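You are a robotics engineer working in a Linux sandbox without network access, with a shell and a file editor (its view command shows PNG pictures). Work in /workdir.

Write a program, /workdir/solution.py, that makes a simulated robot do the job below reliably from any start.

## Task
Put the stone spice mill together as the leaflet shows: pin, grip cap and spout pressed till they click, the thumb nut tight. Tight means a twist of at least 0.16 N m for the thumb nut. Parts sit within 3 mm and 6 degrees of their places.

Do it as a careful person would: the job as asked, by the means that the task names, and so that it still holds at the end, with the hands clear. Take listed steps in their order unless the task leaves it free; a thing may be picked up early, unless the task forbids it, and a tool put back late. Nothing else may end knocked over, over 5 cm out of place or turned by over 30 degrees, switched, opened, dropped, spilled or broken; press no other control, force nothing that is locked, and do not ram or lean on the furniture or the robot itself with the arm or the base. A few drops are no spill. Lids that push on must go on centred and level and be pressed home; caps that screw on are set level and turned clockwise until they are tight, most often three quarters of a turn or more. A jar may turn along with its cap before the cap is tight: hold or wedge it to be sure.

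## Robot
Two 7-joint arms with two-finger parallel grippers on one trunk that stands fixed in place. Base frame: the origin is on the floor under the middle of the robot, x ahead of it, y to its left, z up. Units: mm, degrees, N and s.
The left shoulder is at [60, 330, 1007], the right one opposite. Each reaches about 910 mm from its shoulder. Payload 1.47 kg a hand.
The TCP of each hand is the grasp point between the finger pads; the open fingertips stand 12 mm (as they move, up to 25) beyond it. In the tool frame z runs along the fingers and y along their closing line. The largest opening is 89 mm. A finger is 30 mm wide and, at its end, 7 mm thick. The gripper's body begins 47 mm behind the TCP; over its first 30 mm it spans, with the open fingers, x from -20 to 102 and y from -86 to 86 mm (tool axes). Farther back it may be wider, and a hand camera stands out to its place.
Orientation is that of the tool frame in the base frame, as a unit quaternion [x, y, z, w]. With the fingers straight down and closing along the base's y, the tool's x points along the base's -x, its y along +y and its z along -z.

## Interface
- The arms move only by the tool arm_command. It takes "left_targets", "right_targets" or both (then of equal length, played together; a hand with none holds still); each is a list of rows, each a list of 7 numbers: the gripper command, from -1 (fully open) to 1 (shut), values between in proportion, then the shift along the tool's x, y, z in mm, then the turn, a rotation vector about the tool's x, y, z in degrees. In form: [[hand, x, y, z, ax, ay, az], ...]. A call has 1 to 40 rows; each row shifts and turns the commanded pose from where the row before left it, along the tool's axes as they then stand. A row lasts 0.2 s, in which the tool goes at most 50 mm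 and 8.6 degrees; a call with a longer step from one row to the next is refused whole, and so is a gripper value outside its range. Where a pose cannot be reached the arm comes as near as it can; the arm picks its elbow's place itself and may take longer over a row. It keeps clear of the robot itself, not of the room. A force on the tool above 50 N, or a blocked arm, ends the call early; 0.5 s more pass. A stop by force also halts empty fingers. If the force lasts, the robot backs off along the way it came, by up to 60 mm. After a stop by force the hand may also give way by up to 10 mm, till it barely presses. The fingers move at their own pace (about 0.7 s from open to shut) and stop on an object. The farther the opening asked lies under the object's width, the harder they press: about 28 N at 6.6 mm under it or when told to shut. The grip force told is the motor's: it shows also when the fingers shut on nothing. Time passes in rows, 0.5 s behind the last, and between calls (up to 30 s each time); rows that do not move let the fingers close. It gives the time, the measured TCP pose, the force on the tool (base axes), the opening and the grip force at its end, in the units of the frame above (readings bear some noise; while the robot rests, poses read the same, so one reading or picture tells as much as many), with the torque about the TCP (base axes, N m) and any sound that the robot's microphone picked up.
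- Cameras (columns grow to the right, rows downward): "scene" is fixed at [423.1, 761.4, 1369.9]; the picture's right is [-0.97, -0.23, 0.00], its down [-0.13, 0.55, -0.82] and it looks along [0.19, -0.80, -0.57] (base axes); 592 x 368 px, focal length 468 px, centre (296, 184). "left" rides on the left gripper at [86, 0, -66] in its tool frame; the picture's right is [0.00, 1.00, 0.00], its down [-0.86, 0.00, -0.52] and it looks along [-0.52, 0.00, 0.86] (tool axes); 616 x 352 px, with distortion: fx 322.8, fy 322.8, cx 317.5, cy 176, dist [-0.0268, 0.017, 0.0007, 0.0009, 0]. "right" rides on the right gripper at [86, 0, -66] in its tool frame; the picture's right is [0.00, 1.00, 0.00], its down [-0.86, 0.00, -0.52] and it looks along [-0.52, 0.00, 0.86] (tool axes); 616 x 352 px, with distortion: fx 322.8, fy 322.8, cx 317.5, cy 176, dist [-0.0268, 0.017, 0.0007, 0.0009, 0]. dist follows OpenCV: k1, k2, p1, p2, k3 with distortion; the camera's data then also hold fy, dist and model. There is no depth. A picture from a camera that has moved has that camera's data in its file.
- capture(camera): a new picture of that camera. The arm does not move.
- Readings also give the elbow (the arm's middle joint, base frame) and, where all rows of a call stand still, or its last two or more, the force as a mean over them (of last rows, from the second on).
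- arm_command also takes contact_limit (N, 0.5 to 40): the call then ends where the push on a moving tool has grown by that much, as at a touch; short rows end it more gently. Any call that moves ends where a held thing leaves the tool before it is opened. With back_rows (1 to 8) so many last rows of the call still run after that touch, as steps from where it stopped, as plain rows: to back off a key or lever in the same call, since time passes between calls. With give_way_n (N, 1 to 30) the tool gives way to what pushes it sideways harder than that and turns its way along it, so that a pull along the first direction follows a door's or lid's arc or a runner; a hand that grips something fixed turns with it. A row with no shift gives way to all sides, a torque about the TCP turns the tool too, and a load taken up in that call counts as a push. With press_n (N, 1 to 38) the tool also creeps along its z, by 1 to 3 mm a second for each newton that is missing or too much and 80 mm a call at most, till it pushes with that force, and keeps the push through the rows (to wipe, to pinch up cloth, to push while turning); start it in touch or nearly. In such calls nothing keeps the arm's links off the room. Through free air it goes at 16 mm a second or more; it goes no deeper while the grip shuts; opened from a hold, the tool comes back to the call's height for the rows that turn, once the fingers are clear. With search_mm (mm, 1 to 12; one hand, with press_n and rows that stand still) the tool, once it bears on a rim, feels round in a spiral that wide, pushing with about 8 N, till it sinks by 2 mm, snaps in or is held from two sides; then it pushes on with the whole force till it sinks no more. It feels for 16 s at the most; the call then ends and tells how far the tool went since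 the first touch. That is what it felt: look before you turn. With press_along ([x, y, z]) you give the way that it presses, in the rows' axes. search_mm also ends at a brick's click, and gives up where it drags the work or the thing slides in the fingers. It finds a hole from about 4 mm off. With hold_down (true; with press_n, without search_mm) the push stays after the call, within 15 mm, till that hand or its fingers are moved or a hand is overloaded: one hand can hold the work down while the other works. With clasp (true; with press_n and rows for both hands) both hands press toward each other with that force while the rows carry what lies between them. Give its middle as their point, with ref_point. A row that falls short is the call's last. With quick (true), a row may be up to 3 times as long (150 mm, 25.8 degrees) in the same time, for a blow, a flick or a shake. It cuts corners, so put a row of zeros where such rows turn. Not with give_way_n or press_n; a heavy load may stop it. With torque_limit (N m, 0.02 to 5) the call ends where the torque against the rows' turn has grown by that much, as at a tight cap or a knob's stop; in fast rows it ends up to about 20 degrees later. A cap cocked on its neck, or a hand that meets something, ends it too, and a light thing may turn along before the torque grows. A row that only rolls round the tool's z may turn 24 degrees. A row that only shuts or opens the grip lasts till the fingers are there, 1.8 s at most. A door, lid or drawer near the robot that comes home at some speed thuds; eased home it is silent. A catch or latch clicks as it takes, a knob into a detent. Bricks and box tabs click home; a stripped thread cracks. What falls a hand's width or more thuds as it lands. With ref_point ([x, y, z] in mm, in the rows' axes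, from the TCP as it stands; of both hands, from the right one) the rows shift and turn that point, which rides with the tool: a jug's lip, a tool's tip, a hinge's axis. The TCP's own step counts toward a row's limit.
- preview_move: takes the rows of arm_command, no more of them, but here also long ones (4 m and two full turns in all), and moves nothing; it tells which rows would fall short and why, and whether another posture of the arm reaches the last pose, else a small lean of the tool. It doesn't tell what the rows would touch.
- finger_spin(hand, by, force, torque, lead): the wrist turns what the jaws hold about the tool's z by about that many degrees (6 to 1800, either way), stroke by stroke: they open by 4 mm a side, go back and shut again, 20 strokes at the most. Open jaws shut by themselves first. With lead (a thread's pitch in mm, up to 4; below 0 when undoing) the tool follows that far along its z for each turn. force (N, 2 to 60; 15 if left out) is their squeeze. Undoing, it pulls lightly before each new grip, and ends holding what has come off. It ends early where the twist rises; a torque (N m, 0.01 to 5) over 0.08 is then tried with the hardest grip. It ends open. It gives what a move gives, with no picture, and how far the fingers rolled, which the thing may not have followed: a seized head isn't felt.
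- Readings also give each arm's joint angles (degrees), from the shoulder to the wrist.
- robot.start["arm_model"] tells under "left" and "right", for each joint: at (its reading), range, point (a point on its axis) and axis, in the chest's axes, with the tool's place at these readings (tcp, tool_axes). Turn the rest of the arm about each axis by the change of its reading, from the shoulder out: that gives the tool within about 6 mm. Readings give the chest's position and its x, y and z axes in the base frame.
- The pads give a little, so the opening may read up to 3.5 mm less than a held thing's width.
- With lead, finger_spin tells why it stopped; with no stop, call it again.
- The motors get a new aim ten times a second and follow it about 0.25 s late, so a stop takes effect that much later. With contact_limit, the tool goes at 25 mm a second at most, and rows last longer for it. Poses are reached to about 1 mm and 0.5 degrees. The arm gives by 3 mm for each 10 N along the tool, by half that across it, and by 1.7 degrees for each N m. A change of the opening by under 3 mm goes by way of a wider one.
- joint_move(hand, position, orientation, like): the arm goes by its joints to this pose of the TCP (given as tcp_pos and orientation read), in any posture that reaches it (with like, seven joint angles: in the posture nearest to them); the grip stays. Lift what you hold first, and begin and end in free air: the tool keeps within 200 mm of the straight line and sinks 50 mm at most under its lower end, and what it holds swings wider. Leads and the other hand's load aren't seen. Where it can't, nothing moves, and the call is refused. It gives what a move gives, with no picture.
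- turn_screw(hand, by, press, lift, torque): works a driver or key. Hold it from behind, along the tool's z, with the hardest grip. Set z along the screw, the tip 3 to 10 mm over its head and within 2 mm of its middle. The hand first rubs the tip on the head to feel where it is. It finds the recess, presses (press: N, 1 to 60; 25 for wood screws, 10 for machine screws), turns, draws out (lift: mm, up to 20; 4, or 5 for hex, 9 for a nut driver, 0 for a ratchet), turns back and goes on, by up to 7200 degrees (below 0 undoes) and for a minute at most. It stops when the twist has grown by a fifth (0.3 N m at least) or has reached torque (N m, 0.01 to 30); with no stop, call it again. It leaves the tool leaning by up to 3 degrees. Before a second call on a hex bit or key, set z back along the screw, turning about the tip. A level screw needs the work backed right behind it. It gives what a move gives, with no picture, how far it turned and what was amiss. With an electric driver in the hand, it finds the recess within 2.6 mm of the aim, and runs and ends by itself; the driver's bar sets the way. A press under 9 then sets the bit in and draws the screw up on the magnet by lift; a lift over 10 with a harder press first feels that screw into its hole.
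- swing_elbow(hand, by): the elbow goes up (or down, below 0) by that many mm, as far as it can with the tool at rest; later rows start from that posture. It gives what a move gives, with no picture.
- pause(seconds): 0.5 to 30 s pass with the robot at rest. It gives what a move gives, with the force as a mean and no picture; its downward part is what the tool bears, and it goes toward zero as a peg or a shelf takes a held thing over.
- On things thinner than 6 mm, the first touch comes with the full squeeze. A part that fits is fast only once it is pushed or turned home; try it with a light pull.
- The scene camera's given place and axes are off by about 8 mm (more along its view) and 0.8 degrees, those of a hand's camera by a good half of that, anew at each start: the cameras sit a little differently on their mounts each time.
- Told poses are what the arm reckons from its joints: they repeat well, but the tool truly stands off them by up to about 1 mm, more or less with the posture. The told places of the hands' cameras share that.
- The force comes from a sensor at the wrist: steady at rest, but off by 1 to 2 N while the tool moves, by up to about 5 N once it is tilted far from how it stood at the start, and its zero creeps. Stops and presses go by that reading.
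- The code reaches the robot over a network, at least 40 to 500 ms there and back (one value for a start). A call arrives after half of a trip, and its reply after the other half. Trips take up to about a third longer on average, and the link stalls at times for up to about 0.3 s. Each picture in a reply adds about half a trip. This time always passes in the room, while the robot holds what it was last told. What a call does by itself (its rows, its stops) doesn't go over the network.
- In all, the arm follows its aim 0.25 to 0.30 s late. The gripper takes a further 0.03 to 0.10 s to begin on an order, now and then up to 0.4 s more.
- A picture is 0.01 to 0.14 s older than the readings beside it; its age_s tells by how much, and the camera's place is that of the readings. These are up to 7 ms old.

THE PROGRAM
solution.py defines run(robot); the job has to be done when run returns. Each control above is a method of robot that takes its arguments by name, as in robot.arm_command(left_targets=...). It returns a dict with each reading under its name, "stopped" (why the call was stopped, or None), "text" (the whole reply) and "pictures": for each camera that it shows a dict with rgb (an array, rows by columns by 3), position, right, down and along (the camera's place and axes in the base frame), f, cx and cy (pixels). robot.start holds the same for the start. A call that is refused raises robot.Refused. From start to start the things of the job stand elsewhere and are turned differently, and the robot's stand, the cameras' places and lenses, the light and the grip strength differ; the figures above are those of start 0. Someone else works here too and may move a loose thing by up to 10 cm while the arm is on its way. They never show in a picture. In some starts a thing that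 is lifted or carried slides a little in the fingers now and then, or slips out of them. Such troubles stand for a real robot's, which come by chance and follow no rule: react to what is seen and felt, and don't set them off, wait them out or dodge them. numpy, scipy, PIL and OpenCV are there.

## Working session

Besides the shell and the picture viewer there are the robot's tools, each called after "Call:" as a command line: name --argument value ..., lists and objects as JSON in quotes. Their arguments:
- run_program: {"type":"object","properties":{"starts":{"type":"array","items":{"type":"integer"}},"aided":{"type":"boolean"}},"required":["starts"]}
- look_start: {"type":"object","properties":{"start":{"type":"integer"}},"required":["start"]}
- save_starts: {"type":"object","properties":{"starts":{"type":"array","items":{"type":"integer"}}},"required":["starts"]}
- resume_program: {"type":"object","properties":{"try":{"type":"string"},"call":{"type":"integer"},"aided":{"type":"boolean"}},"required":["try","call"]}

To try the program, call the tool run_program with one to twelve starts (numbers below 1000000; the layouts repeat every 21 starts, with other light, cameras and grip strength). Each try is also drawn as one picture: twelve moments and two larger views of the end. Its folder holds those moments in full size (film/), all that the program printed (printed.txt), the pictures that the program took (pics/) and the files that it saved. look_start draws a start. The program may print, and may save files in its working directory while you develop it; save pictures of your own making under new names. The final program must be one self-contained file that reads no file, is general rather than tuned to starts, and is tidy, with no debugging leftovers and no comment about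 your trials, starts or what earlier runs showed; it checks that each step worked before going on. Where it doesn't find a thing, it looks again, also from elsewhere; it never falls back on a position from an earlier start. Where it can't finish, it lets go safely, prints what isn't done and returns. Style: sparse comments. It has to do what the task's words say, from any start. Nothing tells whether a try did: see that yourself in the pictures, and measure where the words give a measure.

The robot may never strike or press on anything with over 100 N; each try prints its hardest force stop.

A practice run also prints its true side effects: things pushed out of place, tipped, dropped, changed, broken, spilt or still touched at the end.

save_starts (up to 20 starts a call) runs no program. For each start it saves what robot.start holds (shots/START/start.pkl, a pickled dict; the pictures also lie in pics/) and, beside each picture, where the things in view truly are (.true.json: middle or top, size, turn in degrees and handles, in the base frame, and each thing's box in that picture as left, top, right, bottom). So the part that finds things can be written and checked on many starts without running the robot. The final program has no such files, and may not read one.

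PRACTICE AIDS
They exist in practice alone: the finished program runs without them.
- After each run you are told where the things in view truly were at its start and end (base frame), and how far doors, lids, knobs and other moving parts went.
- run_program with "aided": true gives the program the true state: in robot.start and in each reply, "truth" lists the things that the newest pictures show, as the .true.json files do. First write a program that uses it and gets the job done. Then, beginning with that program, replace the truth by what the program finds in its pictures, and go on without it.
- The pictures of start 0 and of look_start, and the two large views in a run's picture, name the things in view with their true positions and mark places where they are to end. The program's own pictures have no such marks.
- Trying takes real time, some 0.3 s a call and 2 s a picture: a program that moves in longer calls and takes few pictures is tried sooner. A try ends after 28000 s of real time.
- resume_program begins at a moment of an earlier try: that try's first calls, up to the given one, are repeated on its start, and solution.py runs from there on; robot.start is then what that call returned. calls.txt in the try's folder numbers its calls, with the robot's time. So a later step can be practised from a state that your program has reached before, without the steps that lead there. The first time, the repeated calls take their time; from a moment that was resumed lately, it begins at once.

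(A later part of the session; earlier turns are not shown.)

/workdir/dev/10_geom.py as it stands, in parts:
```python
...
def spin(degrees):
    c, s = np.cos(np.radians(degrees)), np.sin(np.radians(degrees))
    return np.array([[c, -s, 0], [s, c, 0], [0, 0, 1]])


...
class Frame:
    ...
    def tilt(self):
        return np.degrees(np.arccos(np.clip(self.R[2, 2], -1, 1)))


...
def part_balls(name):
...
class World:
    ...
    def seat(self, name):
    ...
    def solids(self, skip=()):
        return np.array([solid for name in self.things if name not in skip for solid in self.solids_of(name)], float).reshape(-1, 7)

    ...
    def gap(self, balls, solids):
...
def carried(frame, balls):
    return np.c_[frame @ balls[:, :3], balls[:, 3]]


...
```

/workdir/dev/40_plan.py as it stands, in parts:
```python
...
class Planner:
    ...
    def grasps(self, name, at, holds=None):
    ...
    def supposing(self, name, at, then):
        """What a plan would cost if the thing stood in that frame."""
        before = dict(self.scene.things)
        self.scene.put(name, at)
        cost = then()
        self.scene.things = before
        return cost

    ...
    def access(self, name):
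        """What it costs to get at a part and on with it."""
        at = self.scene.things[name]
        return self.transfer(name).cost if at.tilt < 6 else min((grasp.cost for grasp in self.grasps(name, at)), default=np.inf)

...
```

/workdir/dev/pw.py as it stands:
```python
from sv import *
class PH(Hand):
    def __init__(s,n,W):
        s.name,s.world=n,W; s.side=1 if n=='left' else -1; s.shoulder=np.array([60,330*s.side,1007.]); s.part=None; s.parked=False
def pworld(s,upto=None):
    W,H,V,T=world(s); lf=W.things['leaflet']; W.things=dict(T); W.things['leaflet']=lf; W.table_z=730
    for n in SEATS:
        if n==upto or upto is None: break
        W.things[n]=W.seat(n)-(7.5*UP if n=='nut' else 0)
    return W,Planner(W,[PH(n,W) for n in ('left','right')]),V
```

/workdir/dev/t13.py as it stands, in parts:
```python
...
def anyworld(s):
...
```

```bash
cd /workdir/dev; export OMP_NUM_THREADS=1; sed -i 's/return np.degrees(np.arccos(np.clip(self.R\[2, 2\], -1, 1)))/return float(np.degrees(np.arccos(np.clip(self.R[2, 2], -1, 1))))/' 10_geom.py
(timeout 550 python3 t13.py 13 10 7 17 > /tmp/a.txt 2>&1 &  timeout 550 python3 t13.py 8 1 15 16 18 20 19 > /tmp/b.txt 2>&1; wait); cat /tmp/a.txt /tmp/b.txt
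```

```text
13:  |  | stone 52 (left, 0, 28, 285) b-0 SLIDE [  0. -40.] y35 THEN  |  |  |  | strokes l L30 130 |  |  |  |  |  |  |  13s
10:  | spacer FAIL |  |  |  |  | strokes l L6 105 |  |  |  |  |  |  |  17s
7:  |  | stone 37 (left, 0, 28, 105) b-6 SLIDE [-69.  40.] y0 THEN  (6s) |  |  |  | strokes l L12 105 |  |  |  | cup FAIL (15s) |  |  |  32s
17: pin FAIL (18s) |  | stone 37 (left, 0, 28, 105) b-3 SLIDE [-69.  40.] y0 THEN  |  |  |  | strokes l L18 90 |  |  |  |  (4s) |  |  |  36s
8:  |  |  |  |  |  | strokes l L30 135 |  |  |  | cup 33 (right, 0, 21, 0) b20 to [-23. 336.] y45 THEN  (85s) | sieve 23 (right, 0, 35, 0) b15 to [-237.  454.] y56 THEN  (5s) |  |  97s
1:  |  |  | bar 25 (left, 1, 35, 270) b57 to [ 92. 219.] y-22 THEN  |  |  | strokes r L18 95 |  |  |  |  |  |  |  12s
15:  |  |  |  |  |  | strokes l L0 110 |  |  |  |  |  |  |  13s
16:  |  |  |  |  |  | strokes l L0 110 |  |  |  |  |  |  |  13s
18:  |  |  |  |  |  | strokes l L0 110 |  |  |  |  |  |  |  9s
20:  |  |  |  |  |  | strokes l L18 95 |  |  |  |  |  |  |  10s
19:  |  |  |  |  |  | strokes l L12 105 |  |  |  |  |  |  |  10s
```

```bash
cd /workdir/dev; export OMP_NUM_THREADS=1; cat > t20.py <<'EOF'
from t13 import *
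W,P=anyworld('10'); W.things['pin']=W.seat('pin'); W.carriers['pin']='base'; at=W.things['base']
print(at.p,at.yaw,W.things['spacer'].p,W.things['leaflet'].p,len(P.grasps('base',at,HANDLES['base'])),[ (round(g.cost,1),g.key) for g in P.grasps('base',at,HANDLES['base'])[:5]])
rim = part_balls('base')[part_balls('base')[:, 2] > 0] * [1, 1, 0, 0] + [0, 0, 3, 0]; others=W.solids(['base','pin'])
for P.fine in (False,True):
  for d in (30,45,60):
    row=[]
    for a in range(90,271,30):
        st=at+d*spin(a)[:,0]; row.append(f"{a}:{P.supposing('base',st,lambda:P.access('spacer')):.0f}/g{W.gap(carried(st,rim),others):.0f}")
    print(P.fine,d,row)
EOF
python3 t20.py
```

```text
[690.  42. 730.] -90.0 [817.  36. 730.] [847.27   7.36 730.72] 0 []
False 30 ['90:inf/g3', '120:inf/g3', '150:inf/g3', '180:inf/g3', '210:inf/g3', '240:inf/g3', '270:inf/g3']
False 45 ['90:inf/g3', '120:inf/g3', '150:inf/g3', '180:inf/g3', '210:inf/g3', '240:inf/g3', '270:inf/g-8']
False 60 ['90:inf/g-9', '120:inf/g-9', '150:inf/g-7', '180:inf/g3', '210:inf/g3', '240:inf/g3', '270:inf/g-15']
True 30 ['90:inf/g3', '120:inf/g3', '150:inf/g3', '180:inf/g3', '210:inf/g3', '240:inf/g3', '270:inf/g3']
True 45 ['90:inf/g3', '120:inf/g3', '150:inf/g3', '180:inf/g3', '210:inf/g3', '240:inf/g3', '270:inf/g-8']
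True 60 ['90:inf/g-9', '120:inf/g-9', '150:inf/g-7', '180:inf/g3', '210:inf/g3', '240:inf/g3', '270:inf/g-15']
```

```bash
cd /workdir/dev; ls -la; wc -l *.py; cat build.sh; cat 10_geom.py
```

```text
total 324
drwxr-xr-x 3 agent agent  4096 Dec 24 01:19 .
drwxr-xr-x 8 agent agent  4096 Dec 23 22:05 ..
-rw-r--r-- 1 agent agent 12310 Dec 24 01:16 10_geom.py
-rw-r--r-- 1 agent agent 13395 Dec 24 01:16 20_sight.py
-rw-r--r-- 1 agent agent  4175 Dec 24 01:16 22_shapes.py
-rw-r--r-- 1 agent agent 19290 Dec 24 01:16 24_scene.py
-rw-r--r-- 1 agent agent 10163 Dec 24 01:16 30_hand.py
-rw-r--r-- 1 agent agent 12267 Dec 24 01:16 40_plan.py
-rw-r--r-- 1 agent agent 21566 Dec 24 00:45 50_job.py
-rw-r--r-- 1 agent agent  3239 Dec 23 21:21 ba.json
-rw-r--r-- 1 agent agent  2798 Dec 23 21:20 ba.py
-rw-r--r-- 1 agent agent  2217 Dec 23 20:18 base0.py
-rwxr-xr-x 1 agent agent   171 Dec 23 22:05 build.sh
-rw-r--r-- 1 agent agent   861 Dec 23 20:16 c1.py
-rw-r--r-- 1 agent agent   602 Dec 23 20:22 c2.py
-rw-r--r-- 1 agent agent  2784 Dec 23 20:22 c3.py
-rw-r--r-- 1 agent agent   336 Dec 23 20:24 c4.py
-rw-r--r-- 1 agent agent   501 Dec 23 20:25 c5.py
-rw-r--r-- 1 agent agent  3241 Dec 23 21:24 cal.json
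-rw-r--r-- 1 agent agent  2850 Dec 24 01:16 dbg.py
-rw-r--r-- 1 agent agent   280 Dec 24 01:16 ed.py
-rw-r--r-- 1 agent agent  4373 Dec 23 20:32 ex1.py
-rw-r--r-- 1 agent agent  1824 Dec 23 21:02 ex2.py
-rw-r--r-- 1 agent agent  2132 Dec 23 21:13 ex3.py
-rw-r--r-- 1 agent agent  1494 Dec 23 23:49 ex4.py
-rw-r--r-- 1 agent agent  1989 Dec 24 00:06 ex5.py
-rw-r--r-- 1 agent agent  1169 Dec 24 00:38 ex6.py
-rw-r--r-- 1 agent agent  3579 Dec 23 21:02 exh.py
-rw-r--r-- 1 agent agent  2615 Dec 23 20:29 feas.py
-rw-r--r-- 1 agent agent  1107 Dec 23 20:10 k1.py
-rw-r--r-- 1 agent agent  2434 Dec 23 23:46 lib.py
-rw-r--r-- 1 agent agent  1314 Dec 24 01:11 map.py
-rw-r--r-- 1 agent agent   706 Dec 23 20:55 mont.py
-rw-r--r-- 1 agent agent  2784 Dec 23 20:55 off.py
drwxr-xr-x 4 agent agent  4096 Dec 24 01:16 old
-rw-r--r-- 1 agent agent  2845 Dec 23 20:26 prof.py
-rw-r--r-- 1 agent agent   498 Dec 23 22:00 pw.py
-rw-r--r-- 1 agent agent   441 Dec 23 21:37 sv.py
-rw-r--r-- 1 agent agent   491 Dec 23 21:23 t1.py
-rw-r--r-- 1 agent agent  1179 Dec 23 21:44 t10.py
-rw-r--r-- 1 agent agent  1137 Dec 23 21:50 t11.py
-rw-r--r-- 1 agent agent   880 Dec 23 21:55 t12.py
-rw-r--r-- 1 agent agent  1742 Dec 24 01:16 t13.py
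-rw-r--r-- 1 agent agent  1456 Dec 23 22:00 t14.py
-rw-r--r-- 1 agent agent   259 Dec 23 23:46 t15.py
-rw-r--r-- 1 agent agent  3540 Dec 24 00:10 t16.py
-rw-r--r-- 1 agent agent  1141 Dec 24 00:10 t17.py
-rw-r--r-- 1 agent agent   889 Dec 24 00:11 t18.py
-rw-r--r-- 1 agent agent   584 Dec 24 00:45 t19.py
-rw-r--r-- 1 agent agent  4733 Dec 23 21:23 t2.py
-rw-r--r-- 1 agent agent   670 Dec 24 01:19 t20.py
-rw-r--r-- 1 agent agent  1884 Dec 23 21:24 t3.py
-rw-r--r-- 1 agent agent  1719 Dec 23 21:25 t4.py
-rw-r--r-- 1 agent agent  2002 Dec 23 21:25 t5.py
-rw-r--r-- 1 agent agent  1992 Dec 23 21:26 t6.py
-rw-r--r-- 1 agent agent   451 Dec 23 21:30 t7.py
-rw-r--r-- 1 agent agent  1363 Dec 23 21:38 t8.py
-rw-r--r-- 1 agent agent   469 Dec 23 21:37 t9.py
-rw-r--r-- 1 agent agent   331 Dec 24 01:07 v1.py
   292 10_geom.py
   260 20_sight.py
    64 22_shapes.py
   342 24_scene.py
   201 30_hand.py
   215 40_plan.py
   431 50_job.py
    48 ba.py
    53 base0.py
    13 c1.py
     9 c2.py
    48 c3.py
     4 c4.py
     8 c5.py
    43 dbg.py
     4 ed.py
    74 ex1.py
    28 ex2.py
    43 ex3.py
    23 ex4.py
    28 ex5.py
    22 ex6.py
    57 exh.py
    53 feas.py
    21 k1.py
    38 lib.py
    24 map.py
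    12 mont.py
    38 off.py
    32 prof.py
    10 pw.py
     9 sv.py
     7 t1.py
    20 t10.py
    21 t11.py
    16 t12.py
    27 t13.py
    20 t14.py
     6 t15.py
    52 t16.py
    14 t17.py
    12 t18.py
    10 t19.py
    64 t2.py
    10 t20.py
    29 t3.py
    30 t4.py
    32 t5.py
    25 t6.py
     8 t7.py
    16 t8.py
     7 t9.py
     7 v1.py
  2980 total
#!/bin/bash
cd /workdir/dev; cat [0-9][0-9]_*.py dbg.py $1 > ../solution.py; python3 -m py_compile ../solution.py && python3 -m pyflakes ../solution.py 2>/dev/null | head
"""Assembles the stone spice mill in the order of its leaflet."""
import re
from collections import Counter, namedtuple
from contextlib import suppress
from functools import cached_property, lru_cache
from itertools import combinations, product
from operator import itemgetter

import cv2
import numpy as np
from scipy.spatial.transform import Rotation

UP, LEVEL = np.array([0.0, 0.0, 1.0]), np.array([1.0, 1.0, 0.0])
FULL_OPEN = 89.0
EASY_SPAN, FULL_SPAN = 638.0, 645.0
STILL = [0.0] * 6
first = itemgetter(0)

# Solids are upright prisms: x, y, half length, half width, corner radius, top.
# Each thing's origin is the middle of its foot; the mill's is on its pivot, x toward the spout.
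SOLIDS = {
    "base": [(35, 0, 125, 90, 0, 17.5), (0, 0, 0, 0, 86, 100), (0, 0, 0, 0, 62, 104), (118, 0, 0, 0, 31, 22.5)],
    "rest": [(0, 0, 95, 20, 0, 6), (-75, 0, 20, 20, 0, 26), (-5, 0, 6, 20, 0, 13), (60, 0, 6, 20, 0, 13)],
    "pin": [(0, 0, 0, 0, 5, 76)],
    "spacer": [(0, 0, 0, 0, 10, 16)],
    "stone": [(0, 0, 0, 0, 60, 26.5), (0, -45, 0, 0, 4, 97)],
    "bar": [(0, 0, 30, 7.3, 0, 20)],
    "steel": [(0, 0, 0, 0, 13, 4)],
    "nut": [(0, 0, 0, 0, 13.5, 19)],
    "leather": [(0, 0, 0, 0, 13, 5)],
    "grip": [(0, 0, 0, 0, 11, 55)],
    "cap": [(0, 0, 0, 0, 11, 19)],
    "cup": [(0, 0, 0, 0, 26, 36)],
    "sieve": [(0, 0, 0, 0, 28, 21)],
    "spout": [(0, 0, 24.5, 19, 0, 18)],
    "leaflet": [(0, 12.5 * k, 210, 8, 0, 22 * k + 14) for k in range(13)],
}

# The leaflet's steps: what a part goes on, its place there, and how far it goes down to that place.
SEATS = {
    "pin": ("base", (0, 0, 82), 22), "spacer": ("base", (0, 0, 104), 54), "stone": ("base", (0, 0, 104), 54),
    "bar": ("base", (0, 0, 120), 38), "steel": ("base", (0, 0, 140), 18), "nut": ("base", (0, 0, 152), 6),
    "leather": ("stone", (0, -45, 26.4), 71), "grip": ("stone", (0, -45, 31.2), 66), "cap": ("stone", (0, -45, 87), 10),
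    "cup": ("base", (118, 0, 18), 5), "sieve": ("cup", (0, 0, 29.2), 7), "spout": ("base", (90, 0, 82), 18),
}
ON_REST = {"pin": (-75, 0, 5), "steel": (-5, 0, 13), "leather": (60, 0, 13)}
KEYED = {"base": 360, "rest": 360, "stone": 360, "bar": 180, "spout": 360}
TITLES = {
    "pin": "pivot pin", "spacer": "brass spacer", "stone": "top stone", "bar": "drive bar", "steel": "steel washer",
    "nut": "thumb nut", "leather": "leather washer", "grip": "mill grip", "cap": "grip cap", "cup": "flour cup",
    "sieve": "flour sieve", "spout": "flour spout", "base": "mill", "rest": "parts rest", "leaflet": "leaflet",
}

# Ways to hold a part: its width, the place of the fingertips on it, the headings allowed, and a penalty.
ANY, LENGTHWISE = None, (0, 180)
HOLDS = {
    "pin": [(10, (0, 0, 31), ANY, 0), (10, (0, 0, 45), ANY, 3)],
    "spacer": [(19.5, (0, 0, 3.5), ANY, 0)],
    "stone": [(8, (0, -45, z), (off, off + 180), abs(off) / 5 + (z > 40)) for z in (38, 55) for off in (0, 8, -8, 15, -15)],
    "bar": [(14.5, (0, 0, 13), LENGTHWISE, 0), (60, (0, 0, 13), (90, 270), 4)],
    "steel": [(26, (0, 0, -2.5), ANY, 0), (26, (0, 0, 1.2), ANY, 8)],
    "nut": [(27, (0, 0, 5), ANY, 0)],
    "leather": [(26, (0, 0, -2.5), ANY, 0), (26, (0, 0, 1.2), ANY, 8)],
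    "grip": [(22, (0, 0, 22), ANY, 0), (22, (0, 0, 42), ANY, 3)],
    "cap": [(22, (0, 0, 3.5), ANY, 0)],
    "cup": [(52, (0, 0, 14), ANY, 0), (52, (0, 0, 22), ANY, 1), (52, (0, 0, 28), ANY, 4)],
    "sieve": [(56, (0, 0, 8), ANY, 0), (56, (0, 0, 13), ANY, 2)],
    "spout": [(38, (x, 0, z), LENGTHWISE, (x - 8) / 4 + (z > 4)) for x in (8, 13, 18, 22) for z in (4, 9)],
}


def unit(v):
    v = np.asarray(v, float)
    return v / np.linalg.norm(v, axis=-1, keepdims=True)


def wrap(angle, period=360):
    return (angle + period / 2) % period - period / 2


def spin(degrees):
    c, s = np.cos(np.radians(degrees)), np.sin(np.radians(degrees))
    return np.array([[c, -s, 0], [s, c, 0], [0, 0, 1]])


def turn(vector):
    return cv2.Rodrigues(np.radians(np.asarray(vector, float)))[0]


def turn_of(matrix):
    return Rotation.from_matrix(matrix).as_rotvec(degrees=True)


def attitude(heading, lean):
    """Fingers down, leaning toward the heading, with the camera ahead of them."""
    c, s = np.cos(np.radians(lean)), np.sin(np.radians(lean))
    return spin(heading) @ np.array([[c, 0, s], [0, -1, 0], [s, 0, -c]])


class Frame:
    def __init__(self, p=(0, 0, 0), R=np.eye(3)):
        self.p, self.R = np.array(p, float), R

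    def __matmul__(self, other):
        if isinstance(other, Frame):
            return Frame(self.R @ other.p + self.p, self.R @ other.R)
        return np.asarray(other, float) @ self.R.T + self.p

    def __add__(self, shift):
        return Frame(self.p + shift, self.R)

    def __sub__(self, shift):
        return Frame(self.p - shift, self.R)

    @property
    def inverse(self):
        return Frame(-self.R.T @ self.p, self.R.T)

    @property
    def yaw(self):
        return np.degrees(np.arctan2(self.R[1, 0], self.R[0, 0]))

    @property
    def heading(self):
        return np.degrees(np.arctan2(self.R[0, 1], -self.R[1, 1]))

    @property
    def tilt(self):
        return float(np.degrees(np.arccos(np.clip(self.R[2, 2], -1, 1))))


def fingertip(width):
    return np.sqrt(54.7 ** 2 - (width / 2 - 9.5) ** 2) - 30


def hand_boxes(width):
    """One half of the hand in tool axes: x, y and z ranges, the room it needs, a sampling step."""
    y, tip = width / 2, fingertip(width)
    return [
        (-15.5, 15.5, y, y + 6.5, tip - 38.5, tip, 0, 4),
        (-8, 8, y + 6.5, y + 13, tip - 42, tip - 6, 0.5, 6),
        (-14, 14, y + 2, y + 19, -48, tip - 38, 1.5, 7),
        (-8, 8, y + 17, y + 34, -70, tip - 48, 2, 8),
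        (-8, 8, y + 32, y + 50, -80, tip - 57, 2, 9),
        (-28, 28, 0, 53, -80, -44, 3, 8),
        (-37, 37, 0, 53, -190, -80, 6, 16),
        (-58, -30, 0, 25, -117, -80, 4, 9),
        (74, 110, 0, 14, -98, -62, 5, 10),
    ]


@lru_cache(maxsize=None)
def hand_balls(width):
    balls = []
    for *ranges, room, step in hand_boxes(width):
        lo, hi = np.array(ranges[0::2]), np.array(ranges[1::2])
        axes = [np.linspace(a, b, int(np.ceil((b - a) / step)) + 1) for a, b in zip(lo, hi)]
        grid = np.stack(np.meshgrid(*axes), -1).reshape(-1, 3)
        grid = grid[(np.isclose(grid, lo) | np.isclose(grid, hi)).any(1)]
        if room == 0:
            grid[(abs(grid[:, 0]) > 15) & (grid[:, 2] > hi[2] - 1)] *= [0.93, 1, (hi[2] - 1.1) / hi[2]]
        balls += [np.c_[grid * [1, side, 1], np.full(len(grid), room)] for side in (1, -1)]
    return np.vstack(balls)


@lru_cache(maxsize=None)
def part_balls(name):
    rings = []
    for x, y, hx, hy, r, top in SOLIDS[name]:
        a = np.radians(np.arange(5, 360, 10 if r > 20 else 30))
        px, py = x + np.sign(np.cos(a)) * hx + r * np.cos(a), y + np.sign(np.sin(a)) * hy + r * np.sin(a)
        rings += [np.c_[px, py, np.full(len(a), z), np.full(len(a), 5)] for z in (-8, top)]
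    return np.vstack(rings)


def wrist_of(tool, shoulder):
    """The wrist's middle, the point where it meets the tool's axis, and its joint's axis."""
    z = tool.R[:, 2]
    foot = tool.p - 247 * z
    out = unit((foot - shoulder) * LEVEL) + 0.3 * UP
    out = unit(out - z * (out @ z))
    return foot - 76 * out, foot, np.cross(z, out)


def arm_balls(tool, shoulder):
    wrist, foot, across = wrist_of(tool, shoulder)
    back = unit(shoulder - wrist)
    z = tool.R[:, 2]
    return np.array([[*(foot + 40 * z), 48], [*foot, 52], [*wrist, 72], [*(wrist + 50 * across), 66],
                     [*(wrist - 50 * across), 66], [*(wrist + 80 * back), 62], [*(wrist + 160 * back), 55]])


class World:
    """The things on the table, by name, and how far a hand stays from them."""

    def __init__(self, table_z):
        self.table_z = table_z
        self.things, self.carriers, self.last_seen = {}, {}, {}
        self.corners = None

    def inset(self, points):
        """How far places lie inside the table's edge."""
        sides = (self.corners - np.roll(self.corners, 1, 0))[:2]
        offsets = (np.asarray(points)[..., :2] - self.corners.mean(0)) @ unit(sides).T
        return (np.linalg.norm(sides, axis=1) / 2 - np.abs(offsets)).min(-1)

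    def riders(self, name):
        return [rider for part, carrier in self.carriers.items() if carrier == name for rider in (part, *self.riders(part))]

    def put(self, name, at):
        """Gives a thing a new frame; what sits on it moves along."""
        change = at @ self.things.get(name, at).inverse
        self.things.update({rider: change @ self.things[rider] for rider in self.riders(name)})
        self.things[name] = at

    def take(self, name):
        self.carriers.pop(name, None)
        self.last_seen[name] = self.things.pop(name).p

    def seat(self, name):
        carrier, place, _ = SEATS[name]
        if carrier not in self.things:
            return None
        at = self.things[carrier] @ Frame(place)
        if name == "bar" and "stone" in self.things:
            stone = self.things["stone"]
            return Frame(at.p + np.clip(stone.p - at.p, -0.4, 0.4) * LEVEL, stone.R)
        return at

    def solids_of(self, name):
        """A thing's prisms: x, y, yaw, half length, half width, corner radius, top."""
        at = self.things[name]
        if at.tilt > 6 and name not in ("leaflet", "stone"):
            points = at @ SHAPES[name].points
            (x, y), (length, width), yaw = cv2.minAreaRect(points[:, :2].astype(np.float32))
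            return [(x, y, np.radians(yaw), length / 2, width / 2, 1, points[:, 2].max() + 1)]
        at = Frame(at.p, spin(at.yaw)) if name == "leaflet" else at
        return [(*(at @ [x, y, top / 2])[:2], np.radians(at.yaw), hx, hy, r, (at @ [x, y, top])[2])
                for x, y, hx, hy, r, top in SOLIDS[name]]

    def solids(self, skip=()):
        return np.array([solid for name in self.things if name not in skip for solid in self.solids_of(name)], float).reshape(-1, 7)

    def side_gap(self, point, solids):
        return min((outside(point[None], solid)[0] for solid in solids), default=np.inf)

    def gap(self, balls, solids):
        floor = balls[:, 2] - balls[:, 3]
        least = floor.min() - self.table_z
        solids = solids[solids[:, 6] + 25 > floor.min()]
        if not len(solids):
            return least
        balls = balls[floor < solids[:, 6].max() + 25]
        middle = (balls[:, :2].max(0) + balls[:, :2].min(0)) / 2
        span = (np.hypot(*(balls[:, :2] - middle).T) + balls[:, 3]).max() + 25
        near = np.hypot(*(solids[:, :2] - middle).T) < span + np.hypot(solids[:, 3], solids[:, 4]) + solids[:, 5]
        for solid in solids[near]:
            side, over = outside(balls, solid), balls[:, 2] - solid[6]
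            apart = np.where((side > 0) & (over > 0), np.hypot(side, over), np.maximum(side, over))
            least = min(least, (apart - balls[:, 3]).min())
        return least

    def overhang(self, balls):
        """How deep a hand dips beyond the table's edge, where things stand that are not known."""
        beyond = balls[:, 3] - self.inset(balls)
        return max(0, (np.minimum(1.5 * (beyond - 35), 135) - (balls[:, 2] - balls[:, 3] - self.table_z)).max())


def outside(points, solid):
    """The level distance of points from a prism's side."""
    x, y, yaw, hx, hy, r, _ = solid
    dx, dy, c, s = points[:, 0] - x, points[:, 1] - y, np.cos(yaw), np.sin(yaw)
    u, v = np.abs(c * dx + s * dy) - hx, np.abs(c * dy - s * dx) - hy
    return np.hypot(np.maximum(u, 0), np.maximum(v, 0)) + np.minimum(np.maximum(u, v), 0) - r


def carried(frame, balls):
    return np.c_[frame @ balls[:, :3], balls[:, 3]]


def grasp_at(point, width, heading, lean):
    """The tool's pose whose pads cover the upright line through a point, and reach down to that point."""
    R = attitude(heading, lean)
    corner = R @ [-12, 0, fingertip(width) - 3.5] - 3.5 * UP
    ahead = np.interp(lean, [0, 5, 10, 20, 45], [12, 11, 7, 4, 2]) * spin(heading)[:, 0]
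    return Frame(point - ahead - corner, R)


def centred(hold, planned, point):
    """A part's frame in the tool once the pads have squared it and pushed it to their middle."""
    R = turn(np.degrees(np.cross(hold.R @ planned.R[1], [0, 1, 0]))) @ hold.R
    return Frame((hold @ point) * [1, 0, 1] - R @ point, R)
```

```bash
cd /workdir/dev; cat 20_sight.py 22_shapes.py
```

```text
class Shape:
    """A solid of turned profiles (x, y, [(r, z), ...]) and boxes, less the cuts."""

    def __init__(self, *pieces, cuts=(), step=1.5):
        self.pieces = [(piece, self.raster(piece, -1), True) for piece in pieces]
        self.pieces += [(piece, self.raster(piece, 1), False) for piece in cuts]
        points, tangents, bodies, self.walls = [], [], [], []
        for piece, _, solid in self.pieces:
            if len(piece) == 3:
                x, y, profile = piece
                for r, z in profile:
                    a = np.linspace(0, 2 * np.pi, int(np.clip(2 * np.pi * r / step, 16, 140)) if r else 0, endpoint=False)
                    points.append(np.c_[x + r * np.cos(a), y + r * np.sin(a), np.full(len(a), z)])
                    tangents.append(np.c_[-np.sin(a), np.cos(a), 0 * a])
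                bodies.append(np.vstack(points[-len(profile):]))
                self.walls += [(x, y, *a, *b) for a, b in zip(profile, profile[1:])
                               if solid and a[0] and b[1] - a[1] > max(2.5, 2 * abs(b[0] - a[0]))]
                continue
            corners = np.array(list(product(*zip(piece[0::2], piece[1::2]))), float)
            bodies.append(np.vstack([stations(a, b, 20) for a, b in combinations(corners, 2)] + [corners]))
            for a, b in combinations(corners, 2):
                if np.count_nonzero(a != b) == 1:
                    along = stations(a, b, step)
                    points.append(along)
                    tangents.append(np.tile(unit(b - a), (len(along), 1)))
        points, tangents = np.vstack(points), np.vstack(tangents)
        around = np.array(list(product((-1, 1), repeat=3))) * 0.75
        filled = self.inside(points[:, None] + around).sum(1)
        crease = (filled > 0) & (filled < 8) & (filled != 4) | (filled == 0) & self.inside(points[:, None] + 2 * around).any(1)
        self.points, self.tangents, self.step = points[crease], tangents[crease], step
        self.low, self.high = self.points.min(0), self.points.max(0)
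        self.middle = (self.low + self.high) / 2
        self.bodies = [body for body, (_, _, solid) in zip(bodies, self.pieces) if solid]

    @staticmethod
    def raster(piece, grow):
        if len(piece) != 3:
            return np.reshape(piece, (3, 2)) + 0.2 * grow * np.array([-1, 1])
        outline = np.round((np.array(piece[2]) + [0, 5]) * 8).astype(np.int32)
        grid = cv2.fillPoly(np.zeros(outline.max(0)[::-1] + 8, np.uint8), [outline], 1)
        return (cv2.dilate if grow > 0 else cv2.erode)(grid, np.ones((5, 5), np.uint8)) > 0

    def inside(self, points):
        x, y, z = np.moveaxis(points, -1, 0)
        result = np.zeros(x.shape, bool)
        for piece, grid, solid in self.pieces:
            if len(piece) == 3:
                r = np.minimum(np.hypot(x - piece[0], y - piece[1]) * 8 + 0.5, grid.shape[1] - 1)
                hit = grid[np.clip(z * 8 + 40.5, 0, len(grid) - 1).astype(int), r.astype(int)]
            else:
                hit = ((points > grid[:, 0]) & (points < grid[:, 1])).all(-1)
            result = result | hit if solid else result & ~hit
        return result

    def hides(self, points, eye):
        rays = unit(eye - points) + 1e-9
        bounds = (np.array([self.low, self.high])[:, None] - points) / rays
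        enter, leave = np.maximum(bounds.min(0).max(1), 0.7), bounds.max(0).min(1)
        hidden = leave > enter
        if hidden.any():
            enter, leave = enter[hidden], leave[hidden]
            count = int(np.clip((leave - enter).max() / 1.2, 4, 90))
            t = enter[:, None] + (leave - enter)[:, None] * np.linspace(0, 1, count) ** 1.3
            hidden[hidden] = self.inside(points[hidden, None] + t[..., None] * rays[hidden, None]).any(1)
        return hidden

    def edges(self, eye):
        """The creases and outlines that show from the eye: points and their directions."""
        points, tangents = [self.points], [self.tangents]
        for x, y, r0, z0, r1, z1 in self.walls:
            away = np.hypot(eye[0] - x, eye[1] - y)
            radius = r0 + (r1 - r0) * (eye[2] - z0) / (z1 - z0)
            if away > 1.2 * abs(radius):
                for side in (1, -1):
                    a = np.arctan2(eye[1] - y, eye[0] - x) + side * np.arccos(radius / away)
                    ends = np.array([[x + r * np.cos(a), y + r * np.sin(a), z] for r, z in ((r0, z0), (r1, z1))])
                    points.append(stations(*ends, self.step))
                    tangents.append(np.tile(unit(ends[1] - ends[0]), (len(points[-1]), 1)))
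        points, tangents = np.vstack(points), np.vstack(tangents)
        shown = ~self.hides(points, eye)
        return points[shown], tangents[shown]


def stations(a, b, step):
    count = int(np.clip(np.linalg.norm(b - a) / step, 2, 50))
    return a + (b - a) * (np.arange(count)[:, None] + 0.5) / count


def tube(inner, outer, top, foot=0, x=0, y=0):
    return x, y, [(inner, foot), (outer, foot), (outer, top), (inner, top)]


@lru_cache(maxsize=None)
def finger_shape(width):
    boxes = [(x0, x1, y0, y1, z0, z1) for x0, x1, y0, y1, z0, z1, *_ in hand_boxes(width)[:4]]
    boxes = [(x0 - 1, x1 + 1, *sorted((side * (y0 - 0.8), side * (y1 + 1.5))), z0, z1 + 0.5)
             for x0, x1, y0, y1, z0, z1 in boxes for side in (1, -1)]
    return Shape(*boxes, step=10)


class View:
    """A picture of a hand's camera, with the pose that the hand had."""

    def __init__(self, picture, hand):
        self.hand, self.tool, self.width = hand, hand.tool, hand.width
        self.screens = [(finger_shape(round(self.width)), self.tool)]
        self.focal = np.array([picture["f"], picture.get("fy", picture["f"])], float)
        self.centre = np.array([picture["cx"], picture["cy"]], float)
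        self.dist = np.array(picture.get("dist", np.zeros(5)), float)
        self.rgb = np.ascontiguousarray(picture["rgb"][..., :3], np.float32)
        self.size, self.tones = np.array(self.rgb.shape[1::-1]), {}

    @property
    def eye(self):
        return self.tool @ self.hand.mount

    def bend(self, flat):
        k1, k2, p1, p2, k3 = self.dist
        x, y = flat[..., 0], flat[..., 1]
        rr = np.minimum(x * x + y * y, 3)
        gain = 1 + rr * (k1 + rr * (k2 + rr * k3)) + 2 * p1 * y + 2 * p2 * x
        return np.stack([x * gain + p2 * rr, y * gain + p1 * rr], -1)

    def project(self, points, eye=None):
        seen = (eye or self.eye).inverse @ points
        return self.bend(seen[..., :2] / np.maximum(seen[..., 2:], 1)) * self.focal + self.centre

    def ground(self, pixels, z):
        """Where the rays of these pixels meet a level plane."""
        flat = target = (np.asarray(pixels, float) - self.centre) / self.focal
        for _ in range(4):
            flat = flat + target - self.bend(flat)
        eye = self.eye
        rays = np.concatenate([flat, np.ones_like(flat[..., :1])], -1) @ eye.R.T
        return eye.p + rays * (z - eye.p[2]) / np.minimum(rays[..., 2:], -0.05)

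    def within(self, pixels, margin=3):
        return ((pixels > margin) & (pixels < self.size - 1 - margin)).all(-1)

    def sample(self, image, pixels):
        flat = pixels.astype(np.float32).reshape(len(pixels), -1, 2)
        values = cv2.remap(image, flat, None, cv2.INTER_LINEAR, borderMode=cv2.BORDER_REPLICATE)
        return values.reshape(pixels.shape[:-1] + image.shape[2:])

    def clear(self, points, screens=()):
        shown = self.within(self.project(points))
        for shape, at in [*self.screens, *screens]:
            back = at.inverse
            shown[shown] = ~shape.hides(back @ points[shown], back @ self.eye.p)
        return shown

    def trace(self, at, points, tangents):
        """Pixels of edge points, and the unit normals of the edges there."""
        pixels = self.project(at @ points)
        along = unit(self.project(at @ (points + 0.3 * tangents)) - pixels + 1e-9)
        return pixels, along[:, ::-1] * [1, -1]

    def outline(self, shape, at, screens=()):
        points, tangents = shape.edges(at.inverse @ self.eye.p)
        steep = np.abs(np.sum(tangents * unit(at.inverse @ self.eye.p - points), 1))
        shown = self.clear(at @ points, screens) & (steep < 0.97)
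        return points[shown], tangents[shown]

    def snap(self, pixels, normals, reach):
        """The nearest strong colour step across each edge point, and how clear it is (0 to 1)."""
        offsets = np.arange(-reach - 1.5, reach + 1.6, 0.5)
        across = pixels[:, None] + offsets[:, None] * normals[:, None]
        beside = normals[:, None, ::-1] * [1, -1]
        colours = sum(self.sample(self.rgb, across + k * beside) for k in (-1.2, 0, 1.2)) / 3
        step = np.linalg.norm(colours[:, 4:] - colours[:, :-4], axis=-1)
        offsets, mid = offsets[3:-3], step[:, 1:-1]
        peaks = (mid >= step[:, :-2]) & (mid > step[:, 2:])
        best = (peaks * mid * np.exp(-(offsets / (reach + 0.5)) ** 2)).argmax(1)
        rows = np.arange(len(best))
        a, b, c = (step[rows, best + k] for k in range(3))
        found = offsets[best] + 0.25 * np.clip((a - c) / np.minimum(a - 2 * b + c, -1e-6), -1, 1)
        contrast = b / (colours[rows, best + 3].mean(-1) + 25)
        return pixels + found[:, None] * normals, peaks[rows, best] * np.clip(contrast / 0.3 - 0.2, 0, 1)

    @cached_property
    def grain(self):
        """Per pixel, how sharp an edge is there, as a vector at twice its normal's angle."""
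        soft = np.log(cv2.GaussianBlur(self.rgb, (0, 0), 0.7) + 25)
        gx, gy = (cv2.Sobel(soft, cv2.CV_32F, *d, scale=1 / 8) for d in ((1, 0), (0, 1)))
        xx, yy, xy = (gx * gx).sum(-1), (gy * gy).sum(-1), (gx * gy).sum(-1)
        level = 0.4 * (xx + yy) + cv2.GaussianBlur(xx + yy, (0, 0), 2) + 0.035 ** 2
        return np.dstack([xx - yy, 2 * xy]) / level[..., None]

    def slide(self, pixels, normals, reach):
        """How well the edges lie on the picture's for each shift up to the reach, in pixels."""
        span, total = 2 * reach + 1, np.zeros((2 * reach + 1,) * 2, np.float32)
        corners = np.round(pixels).astype(int) - reach
        low = corners.min(0)
        along, across = np.moveaxis(window(self.grain, low, corners.max(0) + span), -1, 0).copy()
        for (u, v), (x, y) in zip(corners - low, normals.tolist()):
            total += (x * x - y * y) * along[v:v + span, u:u + span] + 2 * x * y * across[v:v + span, u:u + span]
        return total / len(pixels)

    def tone(self, name):
        """Per pixel, how much the colour is that of the named thing (0 to 1)."""
        low, high, dull, vivid = key = TONES[name]
        if key not in self.tones:
            red, green = np.moveaxis(self.tint - self.hand.table_tint, -1, 0)
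            hue, chroma = np.degrees(np.arctan2(green, red)), np.hypot(red, green)
            fit = np.minimum(np.minimum(hue - low, high - hue) / 5, np.minimum(chroma - dull, vivid - chroma) / 0.06)
            glint = (key == BRASS) * (self.rgb.min(-1) > 190) * (red + green > 0.12)
            self.tones[key] = (np.clip(np.maximum(fit + 0.5, glint), 0, 1) * ~self.fingers).astype(np.float32)
        return self.tones[key]

    @cached_property
    def tint(self):
        return -np.diff(np.log(cv2.GaussianBlur(self.rgb, (0, 0), 0.8) + 8), axis=-1)

    @cached_property
    def fingers(self):
        boxes = [np.array(list(product(*zip(b[0:6:2], b[1:6:2])))) for b in hand_boxes(self.width)[:4]]
        return self.cover([self.tool @ (box * [1, side, 1]) for box in boxes for side in (1, -1)], 2)

    def cover(self, bodies, grow=0):
        """The pixels that these convex bodies, each a set of points, take up."""
        mask, back = np.zeros(self.size[::-1], np.uint8), self.eye.inverse
        for points in bodies:
            points = points[(back @ points)[:, 2] > 15]
            if len(points) > 2:
                cv2.fillConvexPoly(mask, cv2.convexHull(np.round(8 * self.project(points)).astype(np.int32)), 1, shift=3)
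        return swell(mask, grow)


def window(image, low, high):
    """A part of an image, filled with zeros beyond its border."""
    part = np.zeros((*(high - low)[::-1], *image.shape[2:]), np.float32)
    a, b = np.maximum(low, 0), np.minimum(high, image.shape[1::-1])
    if (b > a).all():
        part[a[1] - low[1]:b[1] - low[1], a[0] - low[0]:b[0] - low[0]] = image[a[1]:b[1], a[0]:b[0]]
    return part


def swell(mask, by):
    disc = cv2.getStructuringElement(cv2.MORPH_ELLIPSE, (2 * abs(by) + 1,) * 2)
    return (cv2.dilate if by > 0 else cv2.erode)(mask.astype(np.uint8), disc) > 0


def moved(at, change, pivot=None):
    pivot = pivot or Frame(at.p)
    return pivot @ Frame(change[:3], turn(change[3:])) @ pivot.inverse @ at


def solve(residuals, spreads):
    """The change that best explains the residuals (pixels); spreads tell how far each value may stray."""
    spreads = np.array(spreads, float)
    free, change = np.flatnonzero(spreads), np.zeros(len(spreads))
    base, weights = residuals(change)
    slopes = np.stack([(residuals(0.01 * np.eye(len(change))[k])[0] - base) / 0.01 for k in free], 1)
    for scale in (2, 1, 0.6, 0.5):
        trust = weights / (1 + ((base + slopes @ change[free]) / scale) ** 2) ** 2 / 2
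        normal = slopes.T @ (slopes * trust[:, None]) + np.diag(spreads[free] ** -2)
        change[free] = -np.linalg.solve(normal, slopes.T @ (base * trust))
    return change


TRAY = [(0, 0, [(0, 80), (85.8, 80), (85.8, 100), (82.6, 100), (82.6, 82), (0, 82)]),
        (0, 0, [(5.4, 82), (61.8, 82), (61.8, 101.6), (59.5, 103.6), (5.4, 103.6)])]
SHAPES = {
    "tray": Shape(*TRAY, step=5),
    "base": Shape(*TRAY, (-89.7, 159.6, -89.6, 89.6, 0, 16.5), tube(0, 60, 80, 16.5), tube(27.2, 30.4, 22.5, 16.5, 118),
                  tube(0, 2.2, 91, 82, 75.7, 9), tube(0, 2.2, 91, 82, 75.7, -9),
                  cuts=[(79.5, 90, -21, 21, 82, 110)], step=3),
    "leaflet": Shape((-210, 210, 0, 305, -2, 0), step=8),
    "rest": Shape((-95, 95, -20, 20, 0, 6), (-95, -55, -20, 20, 0, 26), (-11, 1, -20, 20, 0, 13), (54, 66, -20, 20, 0, 13),
                  cuts=[tube(0, 5.5, 26, 5, -75)], step=3),
    "pin": Shape((0, 0, [(0, 0), (5, 0), (5, 62), (4, 62), (4, 75.5), (0, 76)])),
    "spacer": Shape(tube(5.9, 9.7, 15.7)),
    "stone": Shape((0, 0, [(19.9, 0), (59.8, 0), (59.8, 24), (58, 26.4), (19.9, 26.4)]), tube(0, 3.9, 96.5, 26, 0, -45),
                   cuts=[(-31.5, 31.5, -7.8, 7.8, 16, 30)], step=2),
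    "bar": Shape((-29.9, 29.9, -7.2, 7.2, 0, 19.8), cuts=[tube(0, 5.5, 19.8)]),
    "steel": Shape(tube(6.2, 12.9, 3.7)),
    "nut": Shape((0, 0, [(4, 0), (9, 0), (9, 6.5), (13.4, 6.5), (13.4, 16.8), (0, 19), (0, 12), (4, 12)])),
    "leather": Shape(tube(4.8, 12.9, 4.7)),
    "grip": Shape((0, 0, [(5.6, 0), (10, 0), (10.9, 2), (10.9, 53), (10, 55), (5.6, 55)])),
    "cap": Shape((0, 0, [(4.3, 0), (10.8, 0), (10.9, 13.5), (6, 18.7), (0, 18.7), (0, 12), (4.3, 12)])),
    "cup": Shape((0, 0, [(0, 0), (25.7, 0), (25.9, 35.8), (23.8, 35.8), (23.8, 2.8), (0, 2.8)]), step=2),
    "sieve": Shape((0, 0, [(0, 0), (23, 0), (23, 6.6), (27.8, 6.6), (27.8, 20.7), (25.1, 20.7), (25.1, 8.8), (19.5, 8.8),
                           (19.5, 3.2), (0, 3.2)]), step=2),
    "spout": Shape((-24.5, 24.5, -19, 19, 0, 2.7), (-24.5, 24.5, 15.7, 19, 0, 18), (-24.5, 24.5, -19, -15.7, 0, 18),
                   cuts=[tube(0, 3.2, 2.7, 0, -15.7, 9), tube(0, 3.2, 2.7, 0, -15.7, -9)]),
}

# Colours as they differ from the table's: ranges of hue and of chroma.
BRASS, WOOD, GREY = (59, 120, 0.25, 9), (45, 59, 0.36, 9), (10, 70, 0.12, 0.37)
TONES = {
    "tray": BRASS, "base": BRASS, "leaflet": GREY, "rest": WOOD, "pin": GREY, "spacer": BRASS, "stone": GREY, "bar": WOOD,
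    "steel": GREY, "nut": BRASS, "leather": (13, 32, 0.5, 9), "grip": WOOD, "cap": (-15, 17, 0.5, 9), "cup": GREY,
    "sieve": BRASS, "spout": BRASS, "table": (-999, 999, -1, 0.11),
}
FILLS = {"tray": 0.35, "base": 0.15, "leaflet": 0.5, "pin": 0.4, "spacer": 0.5, "steel": 0.45, "leather": 0.6, "cup": 0.45, "sieve": 0.5}

# How a dropped part can lie: the turn that tips it, and the angle after which it looks the same.
ON_SIDE, UPSIDE_DOWN = (0, 90, 0), (180, 0, 0)
FLIPPABLE = ("spacer", "bar", "steel", "leather", "grip")
FALLS = {
    "pin": [(ON_SIDE, 360)], "spacer": [(ON_SIDE, 180)], "grip": [(ON_SIDE, 180)], "bar": [((90, 0, 0), 180)],
    "spout": [(tip, 360) for tip in ((90, 0, 0), (-90, 0, 0), ON_SIDE, (0, -90, 0), UPSIDE_DOWN)],
    **{name: [(ON_SIDE, 360), (UPSIDE_DOWN, 1)] for name in ("nut", "cap", "cup", "sieve")},
}


def keyhole(radius=19.8, half_width=7.55, half_length=30.75, height=25.9):
    """The outline of the stone's eye and slot: points, and normals that point into the stone."""
    gap = np.arcsin(half_width / radius) + 0.06
    half = [(radius * np.cos(a), radius * np.sin(a), np.cos(a), np.sin(a)) for a in np.linspace(gap, np.pi - gap, 22)]
    half += [(side * x, half_width, 0, 1) for side in (1, -1) for x in np.arange(19.5, half_length - 0.5, 0.7)]
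    half += [(half_length, y, 1, 0) for y in np.arange(1 - half_width, half_width - 0.5, 1.2)]
    both = np.vstack([half, np.negative(half)])
    return np.insert(both[:, :2], 2, height, 1), np.insert(both[:, 2:], 2, 0, 1)


# Straight stretches of a finger's outline, from its pad's face and its tip.
FINGER_LINES = [
    ((15.6, 2, -1.4), (15.6, 6, -1.4)), ((15.76, 6.95, -5), (15.76, 6.95, -14)), ((7.7, 13.92, -10), (7.7, 13.92, -24)),
    ((-10, 0, -0.6), (10, 0, -0.6)), ((-14.8, 0.06, -5), (-14.8, 0.06, -22)),
]
MOUNT = Frame([86, 0, -66], turn([0, -31.1, 0]) @ spin(90))
```

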